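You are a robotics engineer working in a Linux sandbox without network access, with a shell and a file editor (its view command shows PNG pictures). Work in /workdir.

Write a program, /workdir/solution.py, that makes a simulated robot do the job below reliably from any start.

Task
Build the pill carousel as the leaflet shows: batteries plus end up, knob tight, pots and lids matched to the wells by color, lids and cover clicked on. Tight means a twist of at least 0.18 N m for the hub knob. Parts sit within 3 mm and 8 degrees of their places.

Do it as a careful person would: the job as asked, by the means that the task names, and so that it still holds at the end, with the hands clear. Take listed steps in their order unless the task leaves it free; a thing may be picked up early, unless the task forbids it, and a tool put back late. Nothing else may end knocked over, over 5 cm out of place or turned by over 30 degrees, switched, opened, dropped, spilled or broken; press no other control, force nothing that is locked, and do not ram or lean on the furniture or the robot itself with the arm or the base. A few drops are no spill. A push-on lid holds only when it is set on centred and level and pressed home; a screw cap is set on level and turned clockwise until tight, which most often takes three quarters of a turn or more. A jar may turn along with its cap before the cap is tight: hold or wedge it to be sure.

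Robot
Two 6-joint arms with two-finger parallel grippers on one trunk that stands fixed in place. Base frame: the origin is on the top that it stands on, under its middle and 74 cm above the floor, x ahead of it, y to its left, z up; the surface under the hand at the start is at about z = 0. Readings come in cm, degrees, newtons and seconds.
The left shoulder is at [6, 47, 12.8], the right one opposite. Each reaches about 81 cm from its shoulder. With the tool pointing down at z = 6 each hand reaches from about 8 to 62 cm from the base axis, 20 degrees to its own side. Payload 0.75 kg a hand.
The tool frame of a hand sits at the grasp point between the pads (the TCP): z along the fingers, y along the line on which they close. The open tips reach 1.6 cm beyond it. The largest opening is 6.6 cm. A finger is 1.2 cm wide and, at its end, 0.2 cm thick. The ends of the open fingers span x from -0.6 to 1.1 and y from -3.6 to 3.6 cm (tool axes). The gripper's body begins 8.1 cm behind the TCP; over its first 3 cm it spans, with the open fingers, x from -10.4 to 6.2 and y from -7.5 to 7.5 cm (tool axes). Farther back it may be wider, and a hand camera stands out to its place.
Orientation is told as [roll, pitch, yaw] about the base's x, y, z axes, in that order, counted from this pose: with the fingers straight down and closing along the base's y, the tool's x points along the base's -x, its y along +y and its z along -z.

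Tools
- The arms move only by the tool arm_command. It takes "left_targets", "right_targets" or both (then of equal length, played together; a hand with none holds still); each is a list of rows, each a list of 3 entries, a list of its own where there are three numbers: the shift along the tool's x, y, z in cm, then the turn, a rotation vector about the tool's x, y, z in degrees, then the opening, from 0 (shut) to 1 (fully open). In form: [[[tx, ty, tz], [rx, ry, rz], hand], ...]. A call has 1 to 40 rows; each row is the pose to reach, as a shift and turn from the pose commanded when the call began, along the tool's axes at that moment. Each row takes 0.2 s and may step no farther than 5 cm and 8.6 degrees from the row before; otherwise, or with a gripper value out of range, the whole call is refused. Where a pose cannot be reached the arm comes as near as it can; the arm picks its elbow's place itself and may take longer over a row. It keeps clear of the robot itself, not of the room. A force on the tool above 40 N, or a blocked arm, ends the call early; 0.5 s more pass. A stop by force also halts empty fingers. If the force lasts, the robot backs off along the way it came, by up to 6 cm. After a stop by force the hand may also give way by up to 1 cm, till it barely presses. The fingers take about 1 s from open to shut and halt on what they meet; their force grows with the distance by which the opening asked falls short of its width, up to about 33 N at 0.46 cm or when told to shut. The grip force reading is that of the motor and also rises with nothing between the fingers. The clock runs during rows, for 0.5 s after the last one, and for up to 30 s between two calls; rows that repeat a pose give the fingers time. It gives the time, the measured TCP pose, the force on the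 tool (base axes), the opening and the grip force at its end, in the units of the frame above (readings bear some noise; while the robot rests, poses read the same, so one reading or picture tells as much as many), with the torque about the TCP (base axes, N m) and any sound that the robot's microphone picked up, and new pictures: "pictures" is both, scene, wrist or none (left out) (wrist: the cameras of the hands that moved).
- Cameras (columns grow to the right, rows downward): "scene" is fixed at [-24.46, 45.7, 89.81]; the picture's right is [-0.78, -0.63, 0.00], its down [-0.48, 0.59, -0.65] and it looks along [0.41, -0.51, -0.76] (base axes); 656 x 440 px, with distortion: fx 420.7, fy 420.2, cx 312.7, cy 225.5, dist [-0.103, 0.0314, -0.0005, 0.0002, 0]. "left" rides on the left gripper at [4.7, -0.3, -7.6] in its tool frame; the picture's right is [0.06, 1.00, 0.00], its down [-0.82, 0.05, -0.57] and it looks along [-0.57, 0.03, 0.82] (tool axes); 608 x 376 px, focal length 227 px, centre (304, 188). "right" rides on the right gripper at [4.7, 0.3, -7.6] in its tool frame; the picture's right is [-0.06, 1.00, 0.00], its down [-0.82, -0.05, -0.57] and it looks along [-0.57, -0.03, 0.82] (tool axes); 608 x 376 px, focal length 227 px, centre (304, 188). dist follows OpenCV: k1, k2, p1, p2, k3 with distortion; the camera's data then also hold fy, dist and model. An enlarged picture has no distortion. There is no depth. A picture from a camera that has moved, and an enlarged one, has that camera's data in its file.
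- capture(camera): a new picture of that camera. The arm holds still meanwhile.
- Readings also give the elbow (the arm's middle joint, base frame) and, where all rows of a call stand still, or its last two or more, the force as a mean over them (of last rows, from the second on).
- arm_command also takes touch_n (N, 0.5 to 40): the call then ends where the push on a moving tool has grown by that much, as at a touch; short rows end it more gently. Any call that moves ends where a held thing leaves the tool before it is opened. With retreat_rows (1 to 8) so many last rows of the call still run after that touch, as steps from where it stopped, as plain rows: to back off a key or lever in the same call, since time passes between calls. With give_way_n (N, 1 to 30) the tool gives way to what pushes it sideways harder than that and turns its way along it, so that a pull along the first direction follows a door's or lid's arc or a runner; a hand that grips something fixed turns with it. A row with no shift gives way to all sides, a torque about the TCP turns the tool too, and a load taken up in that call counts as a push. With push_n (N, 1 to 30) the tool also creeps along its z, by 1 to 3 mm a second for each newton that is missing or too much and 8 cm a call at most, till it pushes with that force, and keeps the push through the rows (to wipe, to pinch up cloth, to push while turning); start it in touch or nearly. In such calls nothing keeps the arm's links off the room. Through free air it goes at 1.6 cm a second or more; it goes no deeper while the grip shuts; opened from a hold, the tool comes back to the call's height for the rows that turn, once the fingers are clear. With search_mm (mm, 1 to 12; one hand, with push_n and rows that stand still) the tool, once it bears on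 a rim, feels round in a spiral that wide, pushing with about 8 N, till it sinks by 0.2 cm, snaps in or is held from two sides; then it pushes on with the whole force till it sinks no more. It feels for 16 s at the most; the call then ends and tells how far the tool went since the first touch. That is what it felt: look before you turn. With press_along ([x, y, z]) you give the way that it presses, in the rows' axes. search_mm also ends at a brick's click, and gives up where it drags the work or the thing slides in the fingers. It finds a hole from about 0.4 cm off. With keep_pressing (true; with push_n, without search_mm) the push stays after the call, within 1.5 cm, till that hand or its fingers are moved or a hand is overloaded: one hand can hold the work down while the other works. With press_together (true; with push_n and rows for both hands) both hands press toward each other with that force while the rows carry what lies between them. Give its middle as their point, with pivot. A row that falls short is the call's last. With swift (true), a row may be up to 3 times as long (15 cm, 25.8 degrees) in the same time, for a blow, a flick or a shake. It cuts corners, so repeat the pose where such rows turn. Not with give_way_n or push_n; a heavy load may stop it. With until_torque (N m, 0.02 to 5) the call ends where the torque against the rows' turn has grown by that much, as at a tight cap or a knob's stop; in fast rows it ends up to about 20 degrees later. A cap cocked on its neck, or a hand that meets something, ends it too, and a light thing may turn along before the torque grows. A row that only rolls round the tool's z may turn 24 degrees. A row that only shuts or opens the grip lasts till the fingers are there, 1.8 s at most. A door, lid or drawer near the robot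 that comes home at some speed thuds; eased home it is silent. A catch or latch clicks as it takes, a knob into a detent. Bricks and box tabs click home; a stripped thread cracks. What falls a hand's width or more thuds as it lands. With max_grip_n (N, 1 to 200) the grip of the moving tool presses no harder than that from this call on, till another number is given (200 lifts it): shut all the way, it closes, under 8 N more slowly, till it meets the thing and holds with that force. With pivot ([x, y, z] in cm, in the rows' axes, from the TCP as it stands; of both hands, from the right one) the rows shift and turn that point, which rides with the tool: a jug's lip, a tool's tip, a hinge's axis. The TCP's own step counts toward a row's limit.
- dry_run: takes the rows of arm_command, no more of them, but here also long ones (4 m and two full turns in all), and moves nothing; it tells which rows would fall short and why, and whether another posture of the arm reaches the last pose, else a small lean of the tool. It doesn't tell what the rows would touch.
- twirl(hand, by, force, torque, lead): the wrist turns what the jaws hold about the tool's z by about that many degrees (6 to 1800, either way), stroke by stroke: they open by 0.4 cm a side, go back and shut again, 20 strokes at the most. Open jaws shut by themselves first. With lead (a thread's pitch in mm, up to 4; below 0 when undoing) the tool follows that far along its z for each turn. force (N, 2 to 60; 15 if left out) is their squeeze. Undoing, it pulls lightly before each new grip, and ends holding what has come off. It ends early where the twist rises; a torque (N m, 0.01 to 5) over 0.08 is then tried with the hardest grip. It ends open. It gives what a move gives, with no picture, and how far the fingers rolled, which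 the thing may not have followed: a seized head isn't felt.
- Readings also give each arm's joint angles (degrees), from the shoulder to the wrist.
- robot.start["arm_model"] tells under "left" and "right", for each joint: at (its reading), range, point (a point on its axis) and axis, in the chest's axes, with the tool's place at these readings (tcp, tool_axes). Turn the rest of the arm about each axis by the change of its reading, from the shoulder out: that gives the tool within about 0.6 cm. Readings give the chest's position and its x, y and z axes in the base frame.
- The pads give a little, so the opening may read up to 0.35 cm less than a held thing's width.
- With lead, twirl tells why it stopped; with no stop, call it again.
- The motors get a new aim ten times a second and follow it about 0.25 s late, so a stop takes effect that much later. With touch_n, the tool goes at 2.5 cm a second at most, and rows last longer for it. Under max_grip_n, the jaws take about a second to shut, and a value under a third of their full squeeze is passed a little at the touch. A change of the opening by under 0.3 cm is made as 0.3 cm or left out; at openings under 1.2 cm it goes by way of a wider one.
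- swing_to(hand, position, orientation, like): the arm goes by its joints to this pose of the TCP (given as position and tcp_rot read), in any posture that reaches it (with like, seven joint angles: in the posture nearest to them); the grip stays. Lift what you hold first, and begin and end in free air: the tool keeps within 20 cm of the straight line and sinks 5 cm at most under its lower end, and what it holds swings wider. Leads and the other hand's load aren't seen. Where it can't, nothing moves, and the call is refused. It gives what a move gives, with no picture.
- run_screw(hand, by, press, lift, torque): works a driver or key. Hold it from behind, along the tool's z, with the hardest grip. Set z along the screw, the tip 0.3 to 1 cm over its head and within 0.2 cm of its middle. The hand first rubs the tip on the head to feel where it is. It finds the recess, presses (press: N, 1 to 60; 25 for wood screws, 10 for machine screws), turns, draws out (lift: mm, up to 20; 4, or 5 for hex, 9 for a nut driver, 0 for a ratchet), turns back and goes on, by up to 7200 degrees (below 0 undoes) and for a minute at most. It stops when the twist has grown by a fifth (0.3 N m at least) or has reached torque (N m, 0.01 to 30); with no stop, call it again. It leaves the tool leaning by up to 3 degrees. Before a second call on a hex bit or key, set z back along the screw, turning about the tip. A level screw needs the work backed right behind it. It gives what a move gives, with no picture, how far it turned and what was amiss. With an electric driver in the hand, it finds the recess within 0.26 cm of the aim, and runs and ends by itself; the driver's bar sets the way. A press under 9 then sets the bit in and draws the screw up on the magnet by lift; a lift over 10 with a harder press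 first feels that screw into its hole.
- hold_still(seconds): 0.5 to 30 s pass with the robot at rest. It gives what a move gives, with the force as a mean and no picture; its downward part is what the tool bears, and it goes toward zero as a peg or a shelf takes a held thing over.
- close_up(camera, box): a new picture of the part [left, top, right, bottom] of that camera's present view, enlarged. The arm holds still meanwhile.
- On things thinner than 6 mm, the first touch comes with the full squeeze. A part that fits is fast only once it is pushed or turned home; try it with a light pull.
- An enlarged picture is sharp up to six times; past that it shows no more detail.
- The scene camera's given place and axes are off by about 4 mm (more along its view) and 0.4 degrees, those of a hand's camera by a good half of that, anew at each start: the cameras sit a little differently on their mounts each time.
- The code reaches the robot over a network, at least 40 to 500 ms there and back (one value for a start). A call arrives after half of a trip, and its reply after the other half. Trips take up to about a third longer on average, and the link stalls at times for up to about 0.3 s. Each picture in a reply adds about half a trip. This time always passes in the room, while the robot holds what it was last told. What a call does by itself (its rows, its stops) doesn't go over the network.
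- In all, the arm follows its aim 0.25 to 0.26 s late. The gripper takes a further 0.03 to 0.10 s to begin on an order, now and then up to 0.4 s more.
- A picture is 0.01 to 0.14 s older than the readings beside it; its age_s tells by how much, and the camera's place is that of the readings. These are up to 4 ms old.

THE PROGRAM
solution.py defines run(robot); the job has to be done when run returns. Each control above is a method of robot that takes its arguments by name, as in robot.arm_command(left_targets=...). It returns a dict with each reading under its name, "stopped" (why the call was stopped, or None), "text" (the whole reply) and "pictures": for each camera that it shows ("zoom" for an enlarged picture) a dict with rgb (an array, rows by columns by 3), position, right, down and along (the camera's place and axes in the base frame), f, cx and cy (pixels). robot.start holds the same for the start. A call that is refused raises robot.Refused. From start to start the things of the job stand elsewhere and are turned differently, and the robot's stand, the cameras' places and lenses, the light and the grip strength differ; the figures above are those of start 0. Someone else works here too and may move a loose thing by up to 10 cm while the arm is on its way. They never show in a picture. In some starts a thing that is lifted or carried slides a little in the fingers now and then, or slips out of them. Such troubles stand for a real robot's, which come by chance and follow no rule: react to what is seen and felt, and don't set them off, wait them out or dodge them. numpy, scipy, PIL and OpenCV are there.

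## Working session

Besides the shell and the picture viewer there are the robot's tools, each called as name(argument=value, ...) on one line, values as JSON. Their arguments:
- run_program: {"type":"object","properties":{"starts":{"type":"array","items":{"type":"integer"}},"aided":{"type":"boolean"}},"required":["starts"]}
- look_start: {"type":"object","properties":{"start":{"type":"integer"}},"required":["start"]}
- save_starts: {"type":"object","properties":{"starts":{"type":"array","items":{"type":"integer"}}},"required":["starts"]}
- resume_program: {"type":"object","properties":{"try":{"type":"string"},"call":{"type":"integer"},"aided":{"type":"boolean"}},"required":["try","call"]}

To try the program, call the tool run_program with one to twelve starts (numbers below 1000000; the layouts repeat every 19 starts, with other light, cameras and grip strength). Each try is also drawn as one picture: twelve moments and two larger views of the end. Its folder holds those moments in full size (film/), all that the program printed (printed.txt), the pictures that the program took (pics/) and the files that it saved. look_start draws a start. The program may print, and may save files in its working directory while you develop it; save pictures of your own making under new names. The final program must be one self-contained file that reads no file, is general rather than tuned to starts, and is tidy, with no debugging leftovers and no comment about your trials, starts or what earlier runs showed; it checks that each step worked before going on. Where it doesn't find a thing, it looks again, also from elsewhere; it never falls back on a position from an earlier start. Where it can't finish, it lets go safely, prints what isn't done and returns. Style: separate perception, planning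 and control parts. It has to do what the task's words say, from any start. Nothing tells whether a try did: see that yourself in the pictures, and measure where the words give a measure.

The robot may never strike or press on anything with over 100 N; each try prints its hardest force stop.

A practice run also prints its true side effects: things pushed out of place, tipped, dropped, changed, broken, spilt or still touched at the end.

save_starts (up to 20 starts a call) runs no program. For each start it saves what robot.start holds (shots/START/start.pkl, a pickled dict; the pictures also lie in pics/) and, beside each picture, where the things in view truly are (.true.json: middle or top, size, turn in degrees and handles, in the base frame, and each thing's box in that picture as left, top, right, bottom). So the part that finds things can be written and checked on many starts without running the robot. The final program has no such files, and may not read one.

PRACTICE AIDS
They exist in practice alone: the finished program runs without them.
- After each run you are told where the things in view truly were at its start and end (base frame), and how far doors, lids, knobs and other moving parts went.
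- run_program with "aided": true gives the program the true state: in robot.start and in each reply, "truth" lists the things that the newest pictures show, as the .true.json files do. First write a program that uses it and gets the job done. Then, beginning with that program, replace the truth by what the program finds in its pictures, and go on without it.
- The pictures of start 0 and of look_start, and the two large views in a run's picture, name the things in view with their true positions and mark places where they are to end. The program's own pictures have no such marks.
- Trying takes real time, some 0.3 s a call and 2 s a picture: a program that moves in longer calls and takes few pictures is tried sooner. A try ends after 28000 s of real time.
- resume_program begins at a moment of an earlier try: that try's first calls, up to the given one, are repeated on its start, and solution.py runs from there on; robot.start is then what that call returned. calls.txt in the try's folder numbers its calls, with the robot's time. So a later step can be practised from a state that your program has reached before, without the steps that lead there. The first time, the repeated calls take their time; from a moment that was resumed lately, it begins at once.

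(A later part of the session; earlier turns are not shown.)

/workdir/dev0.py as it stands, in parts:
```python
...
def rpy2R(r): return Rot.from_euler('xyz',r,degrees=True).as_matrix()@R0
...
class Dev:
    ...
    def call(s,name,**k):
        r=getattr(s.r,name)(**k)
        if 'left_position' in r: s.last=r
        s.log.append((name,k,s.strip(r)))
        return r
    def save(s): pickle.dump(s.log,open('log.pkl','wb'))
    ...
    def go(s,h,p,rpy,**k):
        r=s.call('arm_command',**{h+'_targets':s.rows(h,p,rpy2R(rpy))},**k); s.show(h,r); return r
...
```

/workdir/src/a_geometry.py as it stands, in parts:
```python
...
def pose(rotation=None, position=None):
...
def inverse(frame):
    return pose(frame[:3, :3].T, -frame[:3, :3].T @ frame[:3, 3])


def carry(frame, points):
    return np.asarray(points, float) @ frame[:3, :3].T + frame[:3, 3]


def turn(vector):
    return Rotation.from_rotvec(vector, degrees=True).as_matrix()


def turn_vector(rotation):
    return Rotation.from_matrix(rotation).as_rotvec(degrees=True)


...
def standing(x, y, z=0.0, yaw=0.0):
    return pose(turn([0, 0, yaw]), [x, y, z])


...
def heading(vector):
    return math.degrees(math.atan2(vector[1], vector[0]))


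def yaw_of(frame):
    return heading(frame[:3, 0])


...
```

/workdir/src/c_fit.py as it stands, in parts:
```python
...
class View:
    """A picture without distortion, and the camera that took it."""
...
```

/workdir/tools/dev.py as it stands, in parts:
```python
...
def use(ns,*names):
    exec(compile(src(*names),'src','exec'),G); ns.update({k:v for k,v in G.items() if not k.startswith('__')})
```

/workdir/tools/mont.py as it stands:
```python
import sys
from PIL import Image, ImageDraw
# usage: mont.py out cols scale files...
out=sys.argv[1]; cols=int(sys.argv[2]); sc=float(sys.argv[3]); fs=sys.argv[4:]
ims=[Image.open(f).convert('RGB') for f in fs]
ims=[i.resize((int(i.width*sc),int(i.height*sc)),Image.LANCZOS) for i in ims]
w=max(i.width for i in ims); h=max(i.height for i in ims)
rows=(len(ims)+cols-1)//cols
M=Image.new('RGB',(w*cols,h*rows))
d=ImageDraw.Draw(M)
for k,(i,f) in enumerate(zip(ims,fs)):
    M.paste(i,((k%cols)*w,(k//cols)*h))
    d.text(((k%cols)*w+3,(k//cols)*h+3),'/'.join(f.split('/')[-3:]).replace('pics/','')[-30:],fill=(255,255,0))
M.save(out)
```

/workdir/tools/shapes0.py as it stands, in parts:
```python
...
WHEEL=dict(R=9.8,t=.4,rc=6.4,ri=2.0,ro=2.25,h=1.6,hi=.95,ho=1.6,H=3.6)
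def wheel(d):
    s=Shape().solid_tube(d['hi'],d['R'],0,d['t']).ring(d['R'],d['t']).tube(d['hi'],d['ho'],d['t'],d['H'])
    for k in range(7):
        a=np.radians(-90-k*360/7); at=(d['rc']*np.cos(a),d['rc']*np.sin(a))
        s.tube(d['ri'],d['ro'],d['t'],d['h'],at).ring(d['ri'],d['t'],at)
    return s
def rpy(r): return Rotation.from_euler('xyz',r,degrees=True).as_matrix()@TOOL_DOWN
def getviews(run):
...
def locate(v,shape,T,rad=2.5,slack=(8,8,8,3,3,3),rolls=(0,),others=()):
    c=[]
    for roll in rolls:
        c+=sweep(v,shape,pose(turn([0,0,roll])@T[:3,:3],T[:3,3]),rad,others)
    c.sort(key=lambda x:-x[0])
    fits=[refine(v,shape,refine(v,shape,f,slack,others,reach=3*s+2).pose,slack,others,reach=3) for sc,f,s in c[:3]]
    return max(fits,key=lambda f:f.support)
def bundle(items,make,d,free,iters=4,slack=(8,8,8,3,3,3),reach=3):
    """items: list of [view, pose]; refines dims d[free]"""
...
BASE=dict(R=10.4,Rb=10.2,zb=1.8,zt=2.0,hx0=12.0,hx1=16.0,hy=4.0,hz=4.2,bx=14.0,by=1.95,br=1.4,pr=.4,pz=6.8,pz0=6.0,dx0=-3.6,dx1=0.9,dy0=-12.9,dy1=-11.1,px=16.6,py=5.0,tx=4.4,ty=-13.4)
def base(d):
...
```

View /workdir/view/a.png

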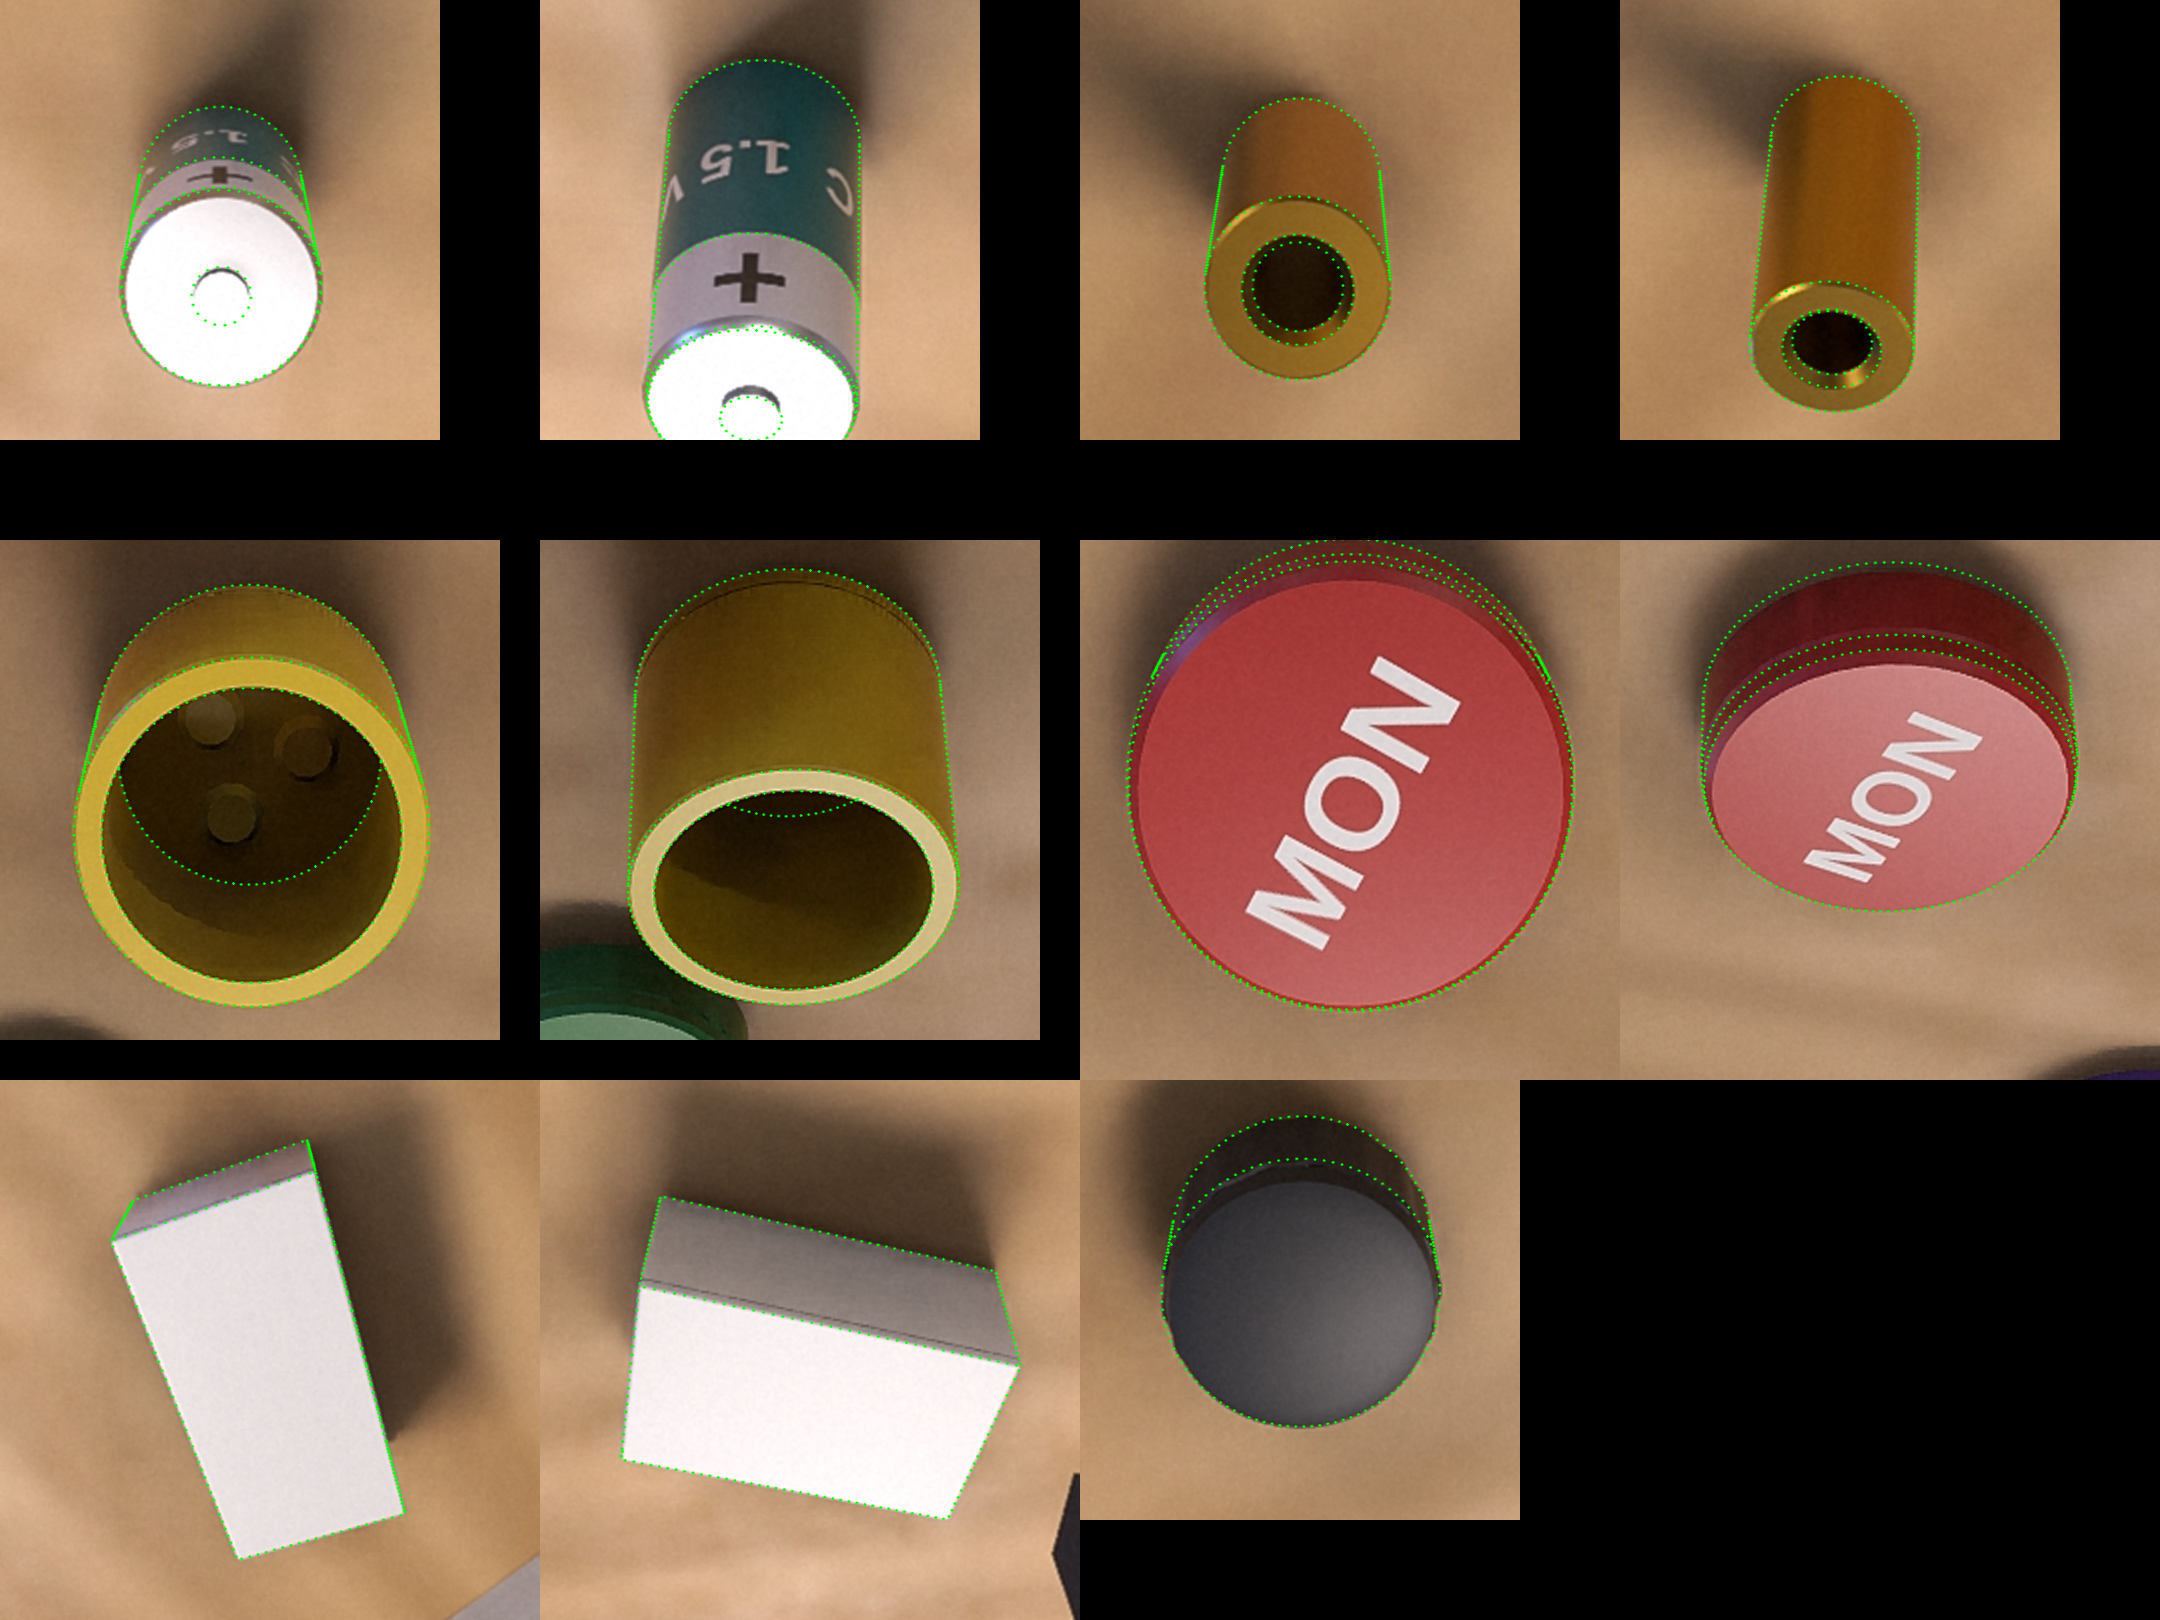

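```bash
cd /workdir/tools; cat >> shapes0.py <<'EOF'
def Rx(a): return turn([a,0,0])
def Ry(a): return turn([0,a,0])
def Rz(a): return turn([0,0,a])
def fk(q,side,links=False):
    """q: six angles; side +1 left"""
    S=np.array([6,47*side,12.8]); R=Rz(-side*q[0]); ax=[(-side*UP,S)]
    ax.append((R[:,1],S)); R=R@Ry(q[1]); E=S+R@[6,0,30]
    ax.append((R[:,1],E)); R=R@Ry(q[2]-90); W=E+R@[30,0,0]
    ax.append((-side*R[:,0],W)); R=R@Rx(-side*q[3])
    ax.append((R[:,1],W)); R=R@Ry(q[4])
    ax.append((-side*R[:,0],W)); R=R@Rx(-side*q[5])
    T=pose(R@np.array([[0,0,1],[0,1,0],[-1,0,0.]]),W+R@[19.97,0,0])
    return (T,ax) if links else T
def jac(q,side):
    T,ax=fk(q,side,True)
    return np.array([np.r_[a,np.radians(np.cross(a,T[:3,3]-p))] for a,p in ax]).T
EOF
cat > t4.py <<'EOF'
from dev import *
use(globals(),'a','c'); exec(open('shapes0.py').read())
from scipy.optimize import least_squares
V=getviews('/workdir/runs/004_start14'); N={v.name[:3]:v for v in V}
for v in V[::6]:
    T=fk(v.q[[0,1,3,4,5,6]],1 if v.hand=='left' else -1); print(v.name,T[:3,3]-v.tool[:3,3],turn_vector(T[:3,:3]@v.tool[:3,:3].T), (inverse(v.tool)@v.camera)[:3,3])
WHEEL.update(t=.35,ri=2.03,ho=1.58)
BASE.update(R=10.36,Rb=10.28,zb=1.82,zt=2.2,hx0=11.7,hx1=15.7,hz=4.4,bx=13.7,by=1.9,br=1.37,dx0=-3.92,dx1=.5,dy0=-12.9,dy1=-10.92)
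W=standing(40.8,33.4,0,-78); B=standing(29.9,5.8,0,-90)@standing(-3.15,1.55)
obs=[(v,0,locate(v,wheel(WHEEL),W,rolls=(-3,))) for v in V[:21]]+[(N[k],1,locate(N[k],base(BASE),B,rolls=(-3,))) for k in ['060','061','063','064','068']]
pickle.dump([(v.name,v.q[[0,1,3,4,5,6]],v.tool,v.camera,k,f.pose) for v,k,f in obs],open('obs14.pkl','wb'))
EOF
python3 t4.py; cat > t5.py <<'EOF'
from dev import *
use(globals(),'a','c'); exec(open('shapes0.py').read())
from scipy.optimize import least_squares
O=pickle.load(open('obs14.pkl','rb'))
W=standing(40.8,33.4,0,-78); B=standing(29.9,5.8,0,-90)@standing(-3.15,1.55)
def res(x,show=False):
    out=[]
    for name,q,tool,cam,k,P in O:
        T,ax=fk(q,1,True); J=jac(q,1)
        E,Wr=ax[2][1],ax[3][1]
        tau=np.array([sum(m*np.cross(c-p,[0,0,-1])@a for m,c,j in[(1,(ax[1][1]+E)/2,1),(.8,(E+Wr)/2,3),(.8,(Wr+T[:3,3])/2,5)] if j>=i) for i,(a,p) in enumerate(ax)])/30
        e=J@(x[:6]+x[6:12]*tau)
        Tt=pose(turn(e[:3])@tool[:3,:3],tool[:3,3]+e[3:]+x[26:29])@pose(turn(x[12:15]),x[15:18])
        C=Tt@inverse(tool)@cam
        X=(W,B)[k]; d=x[18+4*k:22+4*k]; X=pose(Rz(d[3])@X[:3,:3],X[:3,3]+d[:3])
        pred=cam@inverse(C)@X
        r=np.r_[turn_vector(P[:3,:3]@pred[:3,:3].T),P[:3,3]-pred[:3,3]]; out.append(r/[.1,.1,.1,.03,.03,.03]/(1+k))
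        if show: print(name,r)
    return np.r_[np.concatenate(out),x/sig]
sig=np.r_[[3]*6,[1]*6,[.3]*3,[.3]*3,[.03,.03,.001,.3],[.06,.06,.1,.3],[1e-3]*3]
for shift in(1e-3,1):
    sig[26:29]=shift
    s=least_squares(res,np.zeros(29)); x=s.x; print(s.cost,'off',x[:6],'sag',x[6:12],'mount',x[12:18],'obj',x[18:26],x[26:])
res(x,True)
EOF
python3 t5.py
```

```text
002_left [ 0.02  0.01 -0.04] [0.07 0.1  0.01] [ 4.73 -0.27 -7.56]
010_left [ 0.04 -0.06  0.04] [-0.05  0.05 -0.04] [ 4.71 -0.3  -7.57]
018_left [ 0.03 -0.01 -0.05] [-0.03  0.14  0.08] [ 4.71 -0.3  -7.57]
027_left [ 0.06  0.02 -0.03] [ 0.1  -0.04 -0.05] [ 4.7  -0.3  -7.56]
048_zoom [0.01 0.07 0.  ] [0.04 0.01 0.01] [ 4.73 -0.26 -7.53]
063_left [ 0.   -0.01 -0.01] [ 0.02  0.06 -0.  ] [ 4.73 -0.25 -7.55]
075_right [0.09 0.03 0.01] [ 0.01 -0.06  0.07] [ 4.69  0.18 -7.54]
094_zoom [ 0.01  0.02 -0.02] [-0.02  0.09  0.06] [ 4.63  0.29 -7.55]
65.46328092143258 off [ 0.27  0.44 -0.42 -1.08  0.55  2.98] sag [-0.   -0.11  0.13 -0.35 -0.46  0.  ] mount [-0.02  0.1  -0.04 -0.09  0.01 -0.1 ] obj [-0.01  0.04 -0.   -0.47 -0.06 -0.08  0.16  0.29] [ 0. -0.  0.]
62.86665704303317 off [ 0.25  0.08 -0.13 -1.08  0.5   2.98] sag [ 0.   -0.02  0.12  0.08 -0.28 -0.  ] mount [-0.02  0.11 -0.04 -0.09  0.01 -0.1 ] obj [ 0.    0.01 -0.   -0.46 -0.   -0.05  0.15  0.3 ] [ 0.12 -0.08 -0.01]
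002_left [-0.02  0.06  0.   -0.01  0.03  0.01]
003_left [-0.03  0.    0.02 -0.   -0.03 -0.02]
005_left [-0.05 -0.03  0.    0.02  0.   -0.01]
006_left [-0.06  0.01 -0.04 -0.01 -0.01 -0.  ]
007_left [-0.02  0.02 -0.02  0.02 -0.03 -0.01]
009_left [ 0.07  0.02 -0.    0.01 -0.02 -0.01]
010_left [ 0.11 -0.07  0.02 -0.02 -0.01 -0.04]
011_left [-0.24 -0.05 -0.05 -0.    0.01 -0.01]
013_left [-0.07  0.03 -0.04  0.01 -0.01  0.  ]
014_left [ 0.02 -0.04  0.04 -0.    0.01  0.01]
016_left [ 0.07 -0.    0.08 -0.01 -0.01 -0.01]
017_left [ 0.13 -0.08 -0.06  0.    0.    0.  ]
018_left [-0.02 -0.03  0.06  0.01 -0.01  0.02]
020_left [-0.01  0.05  0.    0.    0.03 -0.01]
021_left [-0.03 -0.05  0.01 -0.02 -0.    0.01]
023_left [-0.13 -0.13 -0.01 -0.   -0.01 -0.  ]
024_left [-0.03 -0.   -0.04 -0.01  0.01  0.01]
026_left [-0.04  0.05 -0.02  0.01 -0.02  0.01]
027_left [-0.12 -0.12  0.02 -0.01  0.    0.02]
029_left [-0.04  0.01 -0.03  0.01  0.02  0.  ]
033_zoom [ 0.01  0.05 -0.02  0.01  0.04  0.02]
060_left [ 0.74  0.18 -0.16  0.02 -0.02  0.02]
061_left [ 0.37  0.43 -0.22  0.01  0.03  0.03]
063_left [ 0.32 -0.84  0.52 -0.07 -0.01 -0.03]
064_left [ 0.53 -0.67 -0.05  0.03 -0.02  0.01]
068_zoom [ 0.38  0.26  0.05 -0.   -0.03  0.02]
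```

```bash
cd /workdir/tools
cat > t6.py <<'EOF'
from dev import *
use(globals(),'a','c'); exec(open('shapes0.py').read())
for s in range(19):
    st=pickle.load(open(f'../shots/{s}/start.pkl','rb')); o=f'{s:2d}'
    for h in('left','right'):
        v=View(st['pictures'][h]); M=inverse(pose(rpy(st[h+'_tcp_rot']),st[h+'_position']))@v.camera
        if h=='left': o+=f" {M[:3,3]} {M[:3,2]} {v.f} {v.rgb.shape[:2]}"
    T=json.load(open(f'../shots/{s}/pics/000_scene.true.json'))['things']; b=[t for t in T if t['name']=='carousel base'][0]
    B=standing(*b['centre'][:2],0,b['yaw'])@standing(-3.15,1.55); hol=carry(B,[13.7,0,0]); j=st['pictures']['scene']
    d=lambda p,side:np.hypot(p[0]-6,p[1]-47*side)
    print(o,'pin',B[:2,3],'L/R %.0f %.0f'%(d(B[:3,3],1),d(B[:3,3],-1)),'holder',hol[:2],'%.0f %.0f'%(d(hol,1),d(hol,-1)))
print(st['arm_model']['left']['point'],st['arm_model']['left']['tcp'])
EOF
python3 t6.py
```

```text
 0 [ 4.67 -0.27 -7.56] [-0.57  0.03  0.82] 227.3 (376, 608) pin [25.79  3.48] L/R 48 54 holder [ 26.03 -10.22] 61 42
 1 [ 4.7  -0.3  -7.57] [-0.57  0.03  0.82] 227.3 (376, 608) pin [32.77 11.68] L/R 44 65 holder [46.45 12.4 ] 53 72
 2 [ 4.69 -0.28 -7.57] [-0.57  0.03  0.82] 227.3 (376, 608) pin [23.26  6.31] L/R 44 56 holder [36.49  2.77] 54 58
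 3 [ 4.7  -0.29 -7.55] [-0.57  0.03  0.82] 227.3 (376, 608) pin [37.2   8.52] L/R 50 64 holder [36.97 -5.18] 61 52
 4 [ 4.7  -0.28 -7.56] [-0.57  0.04  0.82] 227.3 (376, 608) pin [25.95  6.25] L/R 45 57 holder [25.95 -7.45] 58 44
 5 [ 4.71 -0.29 -7.56] [-0.57  0.03  0.82] 227.3 (376, 608) pin [35.89 -8.86] L/R 63 48 holder [36.6   4.82] 52 60
 6 [ 4.69 -0.29 -7.56] [-0.57  0.03  0.82] 227.3 (376, 608) pin [33.85  8.55] L/R 47 62 holder [33.85 -5.15] 59 50
 7 [ 4.7  -0.29 -7.58] [-0.57  0.03  0.82] 227.3 (376, 608) pin [34.15 -2.95] L/R 57 52 holder [47.85 -2.95] 65 61
 8 [ 4.71 -0.26 -7.58] [-0.57  0.04  0.82] 227.3 (376, 608) pin [ 34.05 -10.95] L/R 64 46 holder [ 34.05 -24.65] 77 36
 9 [ 4.69 -0.29 -7.55] [-0.57  0.03  0.82] 227.3 (376, 608) pin [34.05  9.05] L/R 47 63 holder [34.05 -4.65] 59 51
10 [ 4.71 -0.28 -7.54] [-0.57  0.03  0.82] 227.3 (376, 608) pin [32.19  2.48] L/R 52 56 holder [ 32.43 -11.22] 64 44
11 [ 4.68 -0.27 -7.57] [-0.57  0.03  0.82] 227.3 (376, 608) pin [32.32 11.19] L/R 44 64 holder [34.93 -2.26] 57 53
12 [ 4.69 -0.29 -7.56] [-0.57  0.04  0.82] 227.3 (376, 608) pin [34.05  9.05] L/R 47 63 holder [34.05 -4.65] 59 51
13 [ 4.69 -0.27 -7.54] [-0.57  0.03  0.82] 227.3 (376, 608) pin [30.75 -4.56] L/R 57 49 holder [44.28 -2.42] 63 59
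14 [ 4.7  -0.27 -7.54] [-0.57  0.03  0.82] 227.3 (376, 608) pin [31.45  8.95] L/R 46 61 holder [31.45 -4.75] 58 49
15 [ 4.69 -0.27 -7.56] [-0.57  0.04  0.82] 227.3 (376, 608) pin [29.75 12.55] L/R 42 64 holder [29.75 -1.15] 54 52
16 [ 4.68 -0.25 -7.55] [-0.57  0.03  0.82] 227.3 (376, 608) pin [29.25 15.15] L/R 39 66 holder [29.25  1.45] 51 54
17 [ 4.72 -0.28 -7.57] [-0.57  0.03  0.82] 227.3 (376, 608) pin [34.05  9.05] L/R 47 63 holder [34.05 -4.65] 59 51
18 [ 4.7  -0.29 -7.54] [-0.57  0.04  0.82] 227.3 (376, 608) pin [30.46 -2.57] L/R 55 51 holder [17.06  0.28] 48 49
[[6.0, 47.0, -4.8], [6.0, 47.0, 0.0], [6.0, 47.0, 0.0], [9.94, 46.99, 30.33], [29.94, 46.93, 30.6], [39.94, 46.9, 30.73], [39.73, 46.92, 20.26]] [39.54, 46.94, 10.76]
```

```bash
cd /workdir; cat > src/b_robot.py <<'EOF'


# ======================================================================================
# The robot's build.
# ======================================================================================

SIDES = {'left': 1, 'right': -1}
UPPER_ARM, FOREARM, HAND = np.array([6.0, 0.0, 30.0]), 30.0, 19.97
JOINT_RANGE = np.array([[-175, 175], [-104, 70], [2, 178], [-175, 175], [-105, 126], [-175, 175]], float)


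def shoulder(hand):
    return np.array([6.0, 47.0 * SIDES[hand], 12.8])


def spin(axis, angle):
    c, s = math.cos(math.radians(angle)), math.sin(math.radians(angle))
    i, j = (axis + 1) % 3, (axis + 2) % 3
    matrix = np.eye(3)
    matrix[i, i], matrix[i, j], matrix[j, i], matrix[j, j] = c, -s, s, c
    return matrix


def arm_links(hand, joints):
    """The elbow, the wrist and the tool's pose at these six joint angles."""
    side = SIDES[hand]
    axes = spin(2, -side * joints[0]) @ spin(1, joints[1])
    elbow = shoulder(hand) + axes @ UPPER_ARM
    axes = axes @ spin(1, joints[2] - 90)
    wrist = elbow + FOREARM * axes[:, 0]
    axes = axes @ spin(0, -side * joints[3]) @ spin(1, joints[4]) @ spin(0, -side * joints[5])
    return elbow, wrist, pose(axes @ spin(1, 90), wrist + HAND * axes[:, 0])


def tool_at(hand, joints):
    return arm_links(hand, joints)[2]


def stretch(hand, tool):
    """How far the wrist is from the shoulder."""
    return float(np.linalg.norm(tool[:3, 3] - HAND * tool[:3, 2] - shoulder(hand)))


def joints_for(hand, tool):
    """The joint angles, elbow up, that bring the tool to this pose or as near as the arm's length allows."""
    side, upper = SIDES[hand], np.linalg.norm(UPPER_ARM)
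    wrist = tool[:3, 3] - HAND * tool[:3, 2] - shoulder(hand)
    out, span = math.hypot(wrist[0], wrist[1]), np.linalg.norm(wrist)
    rise = math.atan2(out, wrist[2]) - math.acos(np.clip((upper ** 2 + span ** 2 - FOREARM ** 2) / (2 * upper * span), -1, 1))
    drop = math.degrees(math.atan2(upper * math.cos(rise) - wrist[2], out - upper * math.sin(rise)))
    lift = math.degrees(rise - math.atan2(UPPER_ARM[0], UPPER_ARM[2]))
    m = (spin(2, heading(wrist)) @ spin(1, drop)).T @ tool[:3, :3] @ spin(1, -90)
    roll, pitch, twist = np.degrees([math.atan2(m[1, 0], -m[2, 0]), math.acos(np.clip(m[0, 0], -1, 1)),
                                     math.atan2(m[0, 1], m[0, 2])])
    return np.array([-side * heading(wrist), lift, drop + 90 - lift, -side * roll, pitch, -side * twist])
EOF
cat src/a_geometry.py src/b_robot.py dev0.py > solution.py; cat >> solution.py <<'EOF'
def run(robot):
    D=Dev(robot); rng=np.random.default_rng(1); res=[]
    import io,contextlib
    out=open('out.txt','w')
    with contextlib.redirect_stdout(out):
        h='left'
        def read(): return pose(*D.pose(h)[::-1])
        aim=[None]
        def cmd(qs):
            Ts=[tool_at(h,q) for q in qs]; A=inverse(aim[0])
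            rows=[[list((A@T)[:3,3]),list(turn_vector((A@T)[:3,:3])),1] for T in Ts]
            D.call('arm_command',left_targets=rows); aim[0]=Ts[-1]
            return joints_for(h,read())
        for P,rp in [([25,25,14],[0,0,-40]),([35,-5,16],[0,-15,-60])]:
            D.go(h,P,rp); aim[0]=read(); q0=joints_for(h,aim[0])
            d=np.array([1,1,-1,1,1,1.])*.9
            pats={'plain':[0],'dir':[-1,-1,-.5,0],'dirslow':[-1,-1,-.8,-.6,-.4,-.2,0],'dirfast':[-1.5,-1.5,0],
              'dith':[1,-.85,.7,-.6,.5,-.4,.3,-.2,.1,0],'dith2':[.7,.7,-.55,-.55,.42,.42,-.3,-.3,.2,.2,-.1,-.1,0]}
            for name,pat in pats.items():
                E=[];X=[]
                for i in range(6):
                    q1=q0+rng.uniform(-.3,.3,6); pre=q1+rng.uniform(-1,1,6)
                    q=cmd([pre,pre]+[q1+d*k for k in pat]+[q1]); E.append(q-q1); X.append(read()[:3,3]-aim[0][:3,3])
                res.append((name,np.array(E),np.array(X)))
                print('##',name,np.round(np.mean(E,0),2),np.round(np.std(E,0),2),np.round(np.mean(X,0),2),np.round(np.std(X,0),3))
        def view(h,T,hh,yaw,lean,zoom,roll=0):
            R=rpy2R([roll,-lean,yaw]); d=R@np.array([-0.22,0,0.975]); cam=np.array(T)-d*hh; p=cam-R@np.array([4.7,0,-7.6])
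            D.go(h,[p[0],p[1],max(p[2],14)],[roll,-lean,yaw]); D.go(h,p,[roll,-lean,yaw]); D.call('close_up',camera=h,box=[304-304/zoom,max(0,100-188/zoom),304+304/zoom,max(0,100-188/zoom)+376/zoom])
        view('left',[31.4,9,4],24,-56,45,2.5)
        view('left',[31.4,-4.7,3],26,-64,45,3.5)
        D.go('left',[25,30,25],[0,0,-40])
        view('left',[40.8,33.4,1],27,-20,40,2)
        view('left',[45,58.6,2.5],25,15,50,5)
        D.go('left',[25,50,25],[0,0,0])
        view('left',[27,59.1,2],26,-90,45,3)
        D.go('left',[25,50,25],[0,0,-40])
        view('left',[23.7,35.3,1],22,-90,40,5)
        view('left',[23.7,35.3,1],16,-60,0,4)
        D.go('left',[30,45,25],[0,0,0])
        view('right',[42.1,-37.2,.6],25,-20,50,5)
        D.go('right',[30,-40,25],[0,0,0])
        view('right',[26.2,-31.2,1.7],25,90,50,5)
        view('right',[28.3,-20.4,1.7],25,70,50,5)
        view('right',[31.4,-4.7,3],26,70,45,3)
    D.save(); pickle.dump(res,open('res.pkl','wb'))
EOF
```

```text
(no output)
```

run_program(starts=[14])

```text
start 14: the program ran to its end; ended at 274 s after 112 calls; force stops 0; side effects: none; picture: runs/005_start14/film.png
truly, at the start (base frame, cm): carousel base middle [29.9, 5.8, 3.5], turned -90.0 degrees; battery middle [22.2, 50.5, 2.5], turned -150.0 degrees; battery middle [45.0, 58.6, 2.5], turned -163.0 degrees; pill pot middle [10.2, -4.4, 1.7], turned 109.0 degrees; pill pot middle [23.6, -38.1, 1.7], turned 170.0 degrees; pill pot middle [26.2, -31.2, 1.7], turned -91.0 degrees; pill pot middle [6.7, -18.6, 1.7], turned -30.0 degrees; pill pot middle [28.3, -20.4, 1.7], turned -65.0 degrees; pill pot middle [15.1, -20.4, 1.7], turned -161.0 degrees; pill pot middle [21.3, -12.6, 1.7], turned 166.0 degrees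; brass bushing middle [17.1, 26.7, 1.9], turned -146.0 degrees; day wheel middle [40.8, 33.4, 1.8], turned -78.0 degrees; pill pot lid middle [42.1, -37.2, 0.6], turned 169.0 degrees; pill pot lid middle [54.6, -21.4, 0.6], turned -94.0 degrees; pill pot lid middle [37.3, -13.7, 0.6], turned -115.0 degrees; pill pot lid middle [33.4, -31.9, 0.6], turned -85.0 degrees
truly, at the end (base frame, cm): carousel base middle [29.9, 5.8, 3.5], turned -90.0 degrees; battery middle [22.2, 50.5, 2.5], turned -150.0 degrees; battery middle [45.0, 58.6, 2.5], turned -163.0 degrees; pill pot middle [10.2, -4.4, 1.7], turned 109.0 degrees; pill pot middle [23.6, -38.1, 1.7], turned 170.0 degrees; pill pot middle [26.2, -31.2, 1.7], turned -91.0 degrees; pill pot middle [6.7, -18.6, 1.7], turned -30.0 degrees; pill pot middle [28.3, -20.4, 1.7], turned -65.0 degrees; pill pot middle [15.1, -20.4, 1.7], turned -161.0 degrees; pill pot middle [21.3, -12.6, 1.7], turned 166.0 degrees; day wheel middle [40.8, 33.4, 1.8], turned -78.0 degrees; pill pot lid middle [42.1, -37.2, 0.6], turned 169.0 degrees; pill pot lid middle [54.6, -21.4, 0.6], turned -94.0 degrees; pill pot lid middle [37.3, -13.7, 0.6], turned -115.0 degrees; pill pot lid middle [33.4, -31.9, 0.6], turned -85.0 degrees; pill pot lid middle [46.5, -18.9, 0.6], turned -100.0 degrees
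```

```bash
cd /workdir; R=$(ls -d runs/*start14 | tail -1); echo $R; grep '##' $R/out.txt; python3 tools/mont.py view/a.png 3 1 $R/pics/*zoom.png
```

```text
runs/005_start14
## plain [-0.1  -0.69  0.8  -0.17 -0.21  0.15] [0.29 0.21 0.21 0.16 0.14 0.12] [-0.15  0.33 -0.05] [0.104 0.133 0.089]
## dir [-0.28 -1.09  1.05 -0.31 -0.3  -0.35] [0.07 0.1  0.11 0.07 0.11 0.17] [-0.11  0.5   0.03] [0.073 0.061 0.062]
## dirslow [-0.31 -0.98  1.11 -0.28 -0.26 -0.3 ] [0.06 0.13 0.08 0.12 0.23 0.11] [-0.14  0.54 -0.06] [0.06  0.042 0.032]
## dirfast [-0.22 -1.    1.16 -0.33 -0.22 -0.2 ] [0.11 0.09 0.17 0.07 0.19 0.22] [-0.18  0.55 -0.07] [0.033 0.039 0.042]
## dith [-0.05 -0.62  0.64 -0.15 -0.14 -0.06] [0.07 0.13 0.06 0.07 0.11 0.1 ] [-0.13  0.27 -0.01] [0.058 0.042 0.059]
## dith2 [-0.08 -0.65  0.61 -0.18 -0.16 -0.17] [0.13 0.08 0.02 0.1  0.08 0.16] [-0.1   0.27  0.03] [0.039 0.035 0.036]
## plain [ 0.23  1.   -1.4  -0.1   0.53 -0.14] [0.27 0.3  0.32 0.2  0.3  0.22] [-0.07 -0.3  -0.25] [0.216 0.096 0.304]
## dir [-0.04  0.87 -1.02 -0.13  0.29 -0.57] [0.05 0.24 0.37 0.08 0.28 0.14] [ 0.18 -0.14 -0.31] [0.044 0.064 0.142]
## dirslow [-0.06  0.77 -0.9  -0.04  0.27 -0.61] [0.09 0.15 0.18 0.16 0.17 0.14] [ 0.16 -0.12 -0.28] [0.065 0.032 0.233]
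## dirfast [ 0.14  0.61 -0.96 -0.18  0.31 -0.72] [0.11 0.17 0.34 0.09 0.34 0.11] [ 0.01 -0.2  -0.07] [0.094 0.106 0.139]
## dith [ 0.23  0.95 -0.77  0.01  0.01 -0.38] [0.05 0.15 0.36 0.09 0.34 0.07] [-0.09 -0.33 -0.53] [0.023 0.076 0.238]
## dith2 [ 0.26  1.03 -0.96 -0.05  0.21 -0.32] [0.07 0.17 0.27 0.1  0.25 0.1 ] [-0.11 -0.32 -0.51] [0.052 0.071 0.205]
```

View /workdir/view/a.png

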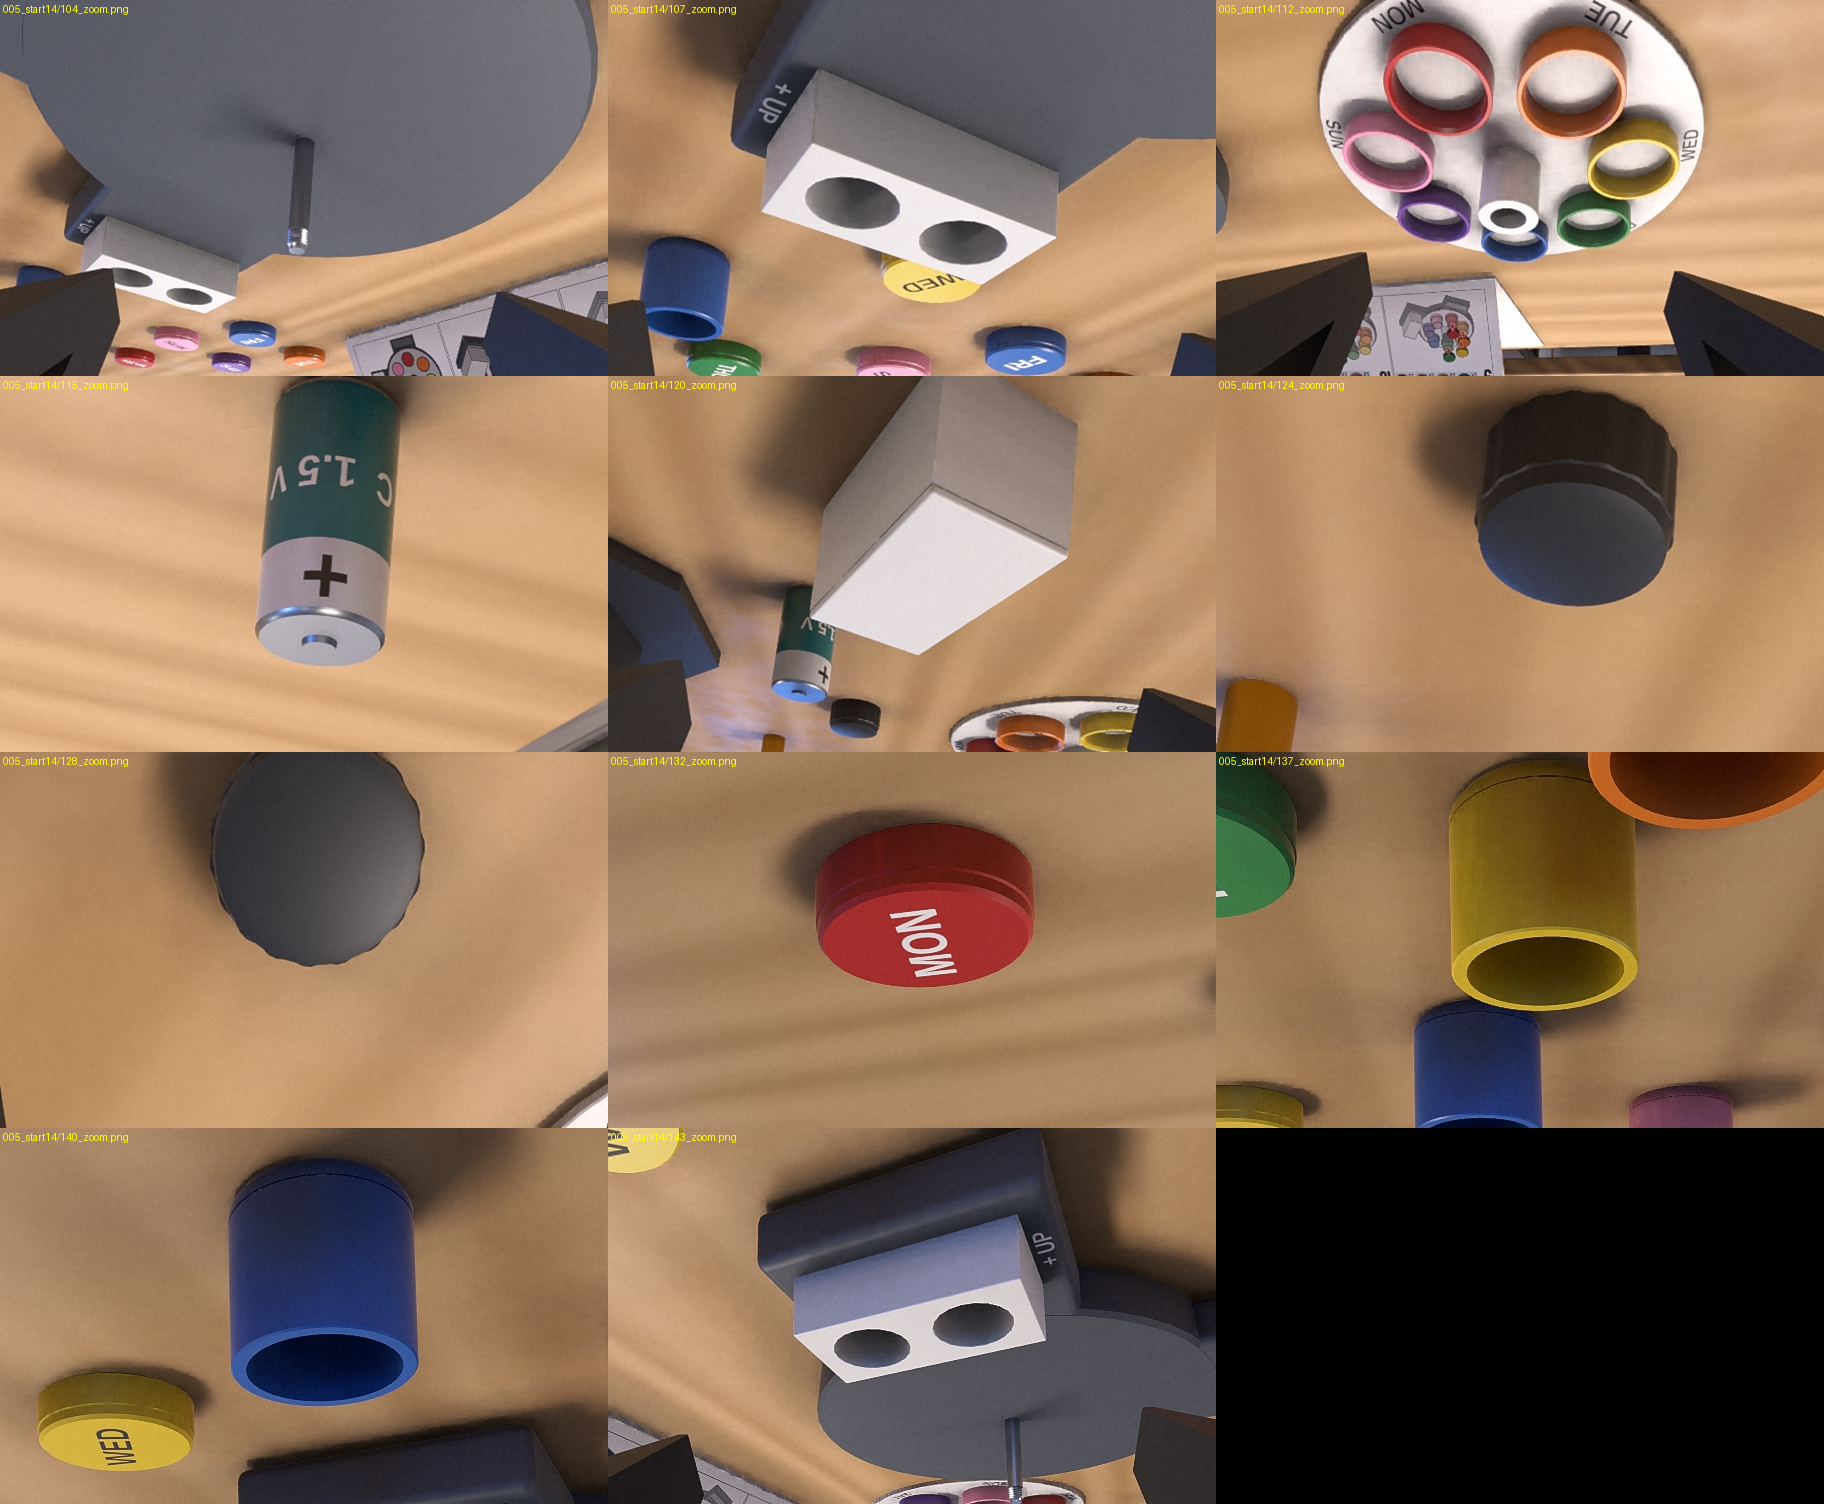

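```bash
cd /workdir; cat >> src/b_robot.py <<'EOF'


def gravity_load(hand, joints):
    """Roughly, the share of the arm's weight that twists each joint."""
    elbow, wrist, tool = arm_links(hand, joints)
    out = np.array([math.cos(math.radians(joints[0])), -SIDES[hand] * math.sin(math.radians(joints[0])), 0])
    upper, fore, grip = (elbow - shoulder(hand)) @ out, (wrist - elbow) @ out, (tool[:3, 3] - wrist) @ out
    return np.array([0, 2.1 * upper + 1.2 * fore + 0.4 * grip, 1.2 * fore + 0.4 * grip, 0, 0.4 * grip, 0]) / 30
EOF
cat > src/d_belief.py <<'EOF'


# ======================================================================================
# Perception: one Kalman filter for the arms' errors, the cameras' mounts and the parts' places.
# ======================================================================================

class Belief:
    """An arm's state is its joints' offsets and sag and its camera's turn and shift; a part's is x, y, yaw."""

    ARM_DOUBT = [0.6, 0.8, 0.8, 2.0, 2.0, 4.0] + [0, 0.3, 0.3, 0, 0.8, 0] + [0.2] * 3 + [0.17] * 3
    SCENE_DOUBT = [0.35] * 3 + [0.5] * 3

    def __init__(self):
        self.mean, self.spread, self.slots = np.zeros(0), np.zeros((0, 0)), {}
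        for hand in SIDES:
            self.reset(hand, np.zeros(len(self.ARM_DOUBT)), self.ARM_DOUBT)
        self.reset('scene', np.zeros(6), self.SCENE_DOUBT)

    def reset(self, key, mean, doubt):
        if key not in self.slots:
            self.slots[key] = np.arange(len(mean)) + len(self.mean)
            self.mean, self.spread = np.pad(self.mean, (0, len(mean))), np.pad(self.spread, (0, len(mean)))
        slot = self.slots[key]
        self.mean[slot] = mean
        self.spread[slot] = self.spread[:, slot] = 0
        self.loosen(key, doubt)

    def loosen(self, key, doubt):
        self.spread[self.slots[key], self.slots[key]] += np.square(doubt)

    def state(self, key):
        return self.mean[self.slots[key]]

    def joint_error(self, hand, joints):
        state = self.state(hand)
        return state[:6] + state[6:12] * gravity_load(hand, joints)

    def true_tool(self, hand, read):
        joints = joints_for(hand, read)
        return tool_at(hand, joints + self.joint_error(hand, joints)) @ inverse(tool_at(hand, joints)) @ read

    def read_joints(self, hand, tool):
        joints = joints_for(hand, tool)
        return joints - self.joint_error(hand, joints)

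    def mount(self, hand):
        state = self.state(hand)
        return pose(turn(state[12:15]) @ MOUNTS[hand][:3, :3], MOUNTS[hand][:3, 3] + state[15:])

    def camera(self, source, read_camera):
        if source in SIDES:
            return self.true_tool(source, read_camera @ inverse(MOUNTS[source])) @ self.mount(source)
        state = self.state(source)
        return pose(turn(state[:3]) @ read_camera[:3, :3], read_camera[:3, 3] + state[3:])

    def place(self, part, frame, doubt=1.0):
        """Start afresh on a part that rests at this pose."""
        yaw = yaw_of(frame) if abs(frame[2, 0]) < 0.7 else heading(frame[:3, 2])
        part.attitude = inverse(standing(*frame[:2, 3], 0, yaw)) @ frame
        self.reset(part, [*frame[:2, 3], yaw], [doubt, doubt, 10 * doubt])

    def pose_of(self, part):
        x, y, yaw = self.state(part)
        return standing(x, y, 0, yaw) @ part.attitude

    def update(self, keys, expect, fit, noise, gate):
        """Take in a fitted pose unless it lies more than `gate` deviations from the expected one."""
        def miss():
            expected = expect()
            return np.r_[turn_vector(fit.pose[:3, :3] @ expected[:3, :3].T), fit.pose[:3, 3] - expected[:3, 3]]

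        residual, jacobian = miss(), np.zeros((6, len(self.mean)))
        for index in np.concatenate([self.slots[key] for key in keys]):
            self.mean[index] += 1e-3
            jacobian[:, index] = (residual - miss()) / 1e-3
            self.mean[index] -= 1e-3
        noise = noise + 4 * np.linalg.inv(fit.information + 1e-5 * np.eye(6))
        weight = np.linalg.inv(jacobian @ self.spread @ jacobian.T + noise)
        surprise = math.sqrt(residual @ weight @ residual)
        if surprise < gate:
            gain = self.spread @ jacobian.T @ weight / max(1.0, surprise / 4) ** 2
            self.mean += gain @ residual
            self.spread -= gain @ jacobian @ self.spread
            self.spread = (self.spread + self.spread.T) / 2
        return surprise

    def see(self, view, part, fit, gate=7.0):
        """Take in a resting part's fit in a view; returns how surprising it was."""
        sight = fit.pose[:3, 3] - view.eye
        noise = np.diag([part.kind.tilt_doubt ** 2] * 3 + [0.02 ** 2] * 3)
        noise[3:, 3:] += np.outer(sight, sight) * part.kind.size_doubt ** 2
        assumed = view.camera
        surprise = self.update((view.source, part), lambda: assumed @ inverse(
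            self.camera(view.source, view.read_camera)) @ self.pose_of(part), fit, noise, gate)
        return surprise
EOF
cat > tools/t7.py <<'EOF'
from dev import *
use(globals(),'a','b','c'); exec(open('shapes0.py').read())
M={'left':[],'right':[]}
for run in ['004_start14','005_start14']:
    for name,k,r in pickle.load(open(f'../runs/{run}/log.pkl','rb')):
        if 'left_position' in r: last=r
        for cam,p in r['pictures'].items():
            h=k.get('camera',cam)
            if h in M and cam!='zoom':
                C=pose(np.array([p['right'],p['down'],p['along']]).T,p['position']); M[h].append(inverse(pose(rpy(last[h+'_tcp_rot']),last[h+'_position']))@C)
for s in range(19):
    st=pickle.load(open(f'../shots/{s}/start.pkl','rb'))
    for h in M: M[h].append(inverse(pose(rpy(st[h+'_tcp_rot']),st[h+'_position']))@View(st['pictures'][h]).camera)
np.set_printoptions(precision=4)
for h in M:
    m=np.mean(M[h],0); print(h,len(M[h]),m[:3,3],turn_vector(m[:3,:3]),np.std(M[h],0)[:3,3])
EOF
cd tools; python3 t7.py
```

```text
left 45 [ 4.7022 -0.2813 -7.5556] [-28.0668 -26.4489  83.6544] [0.0153 0.018  0.0123]
right 30 [ 4.6813  0.2782 -7.5512] [-26.8764 -28.5282  90.2178] [0.0502 0.05   0.0182]
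```

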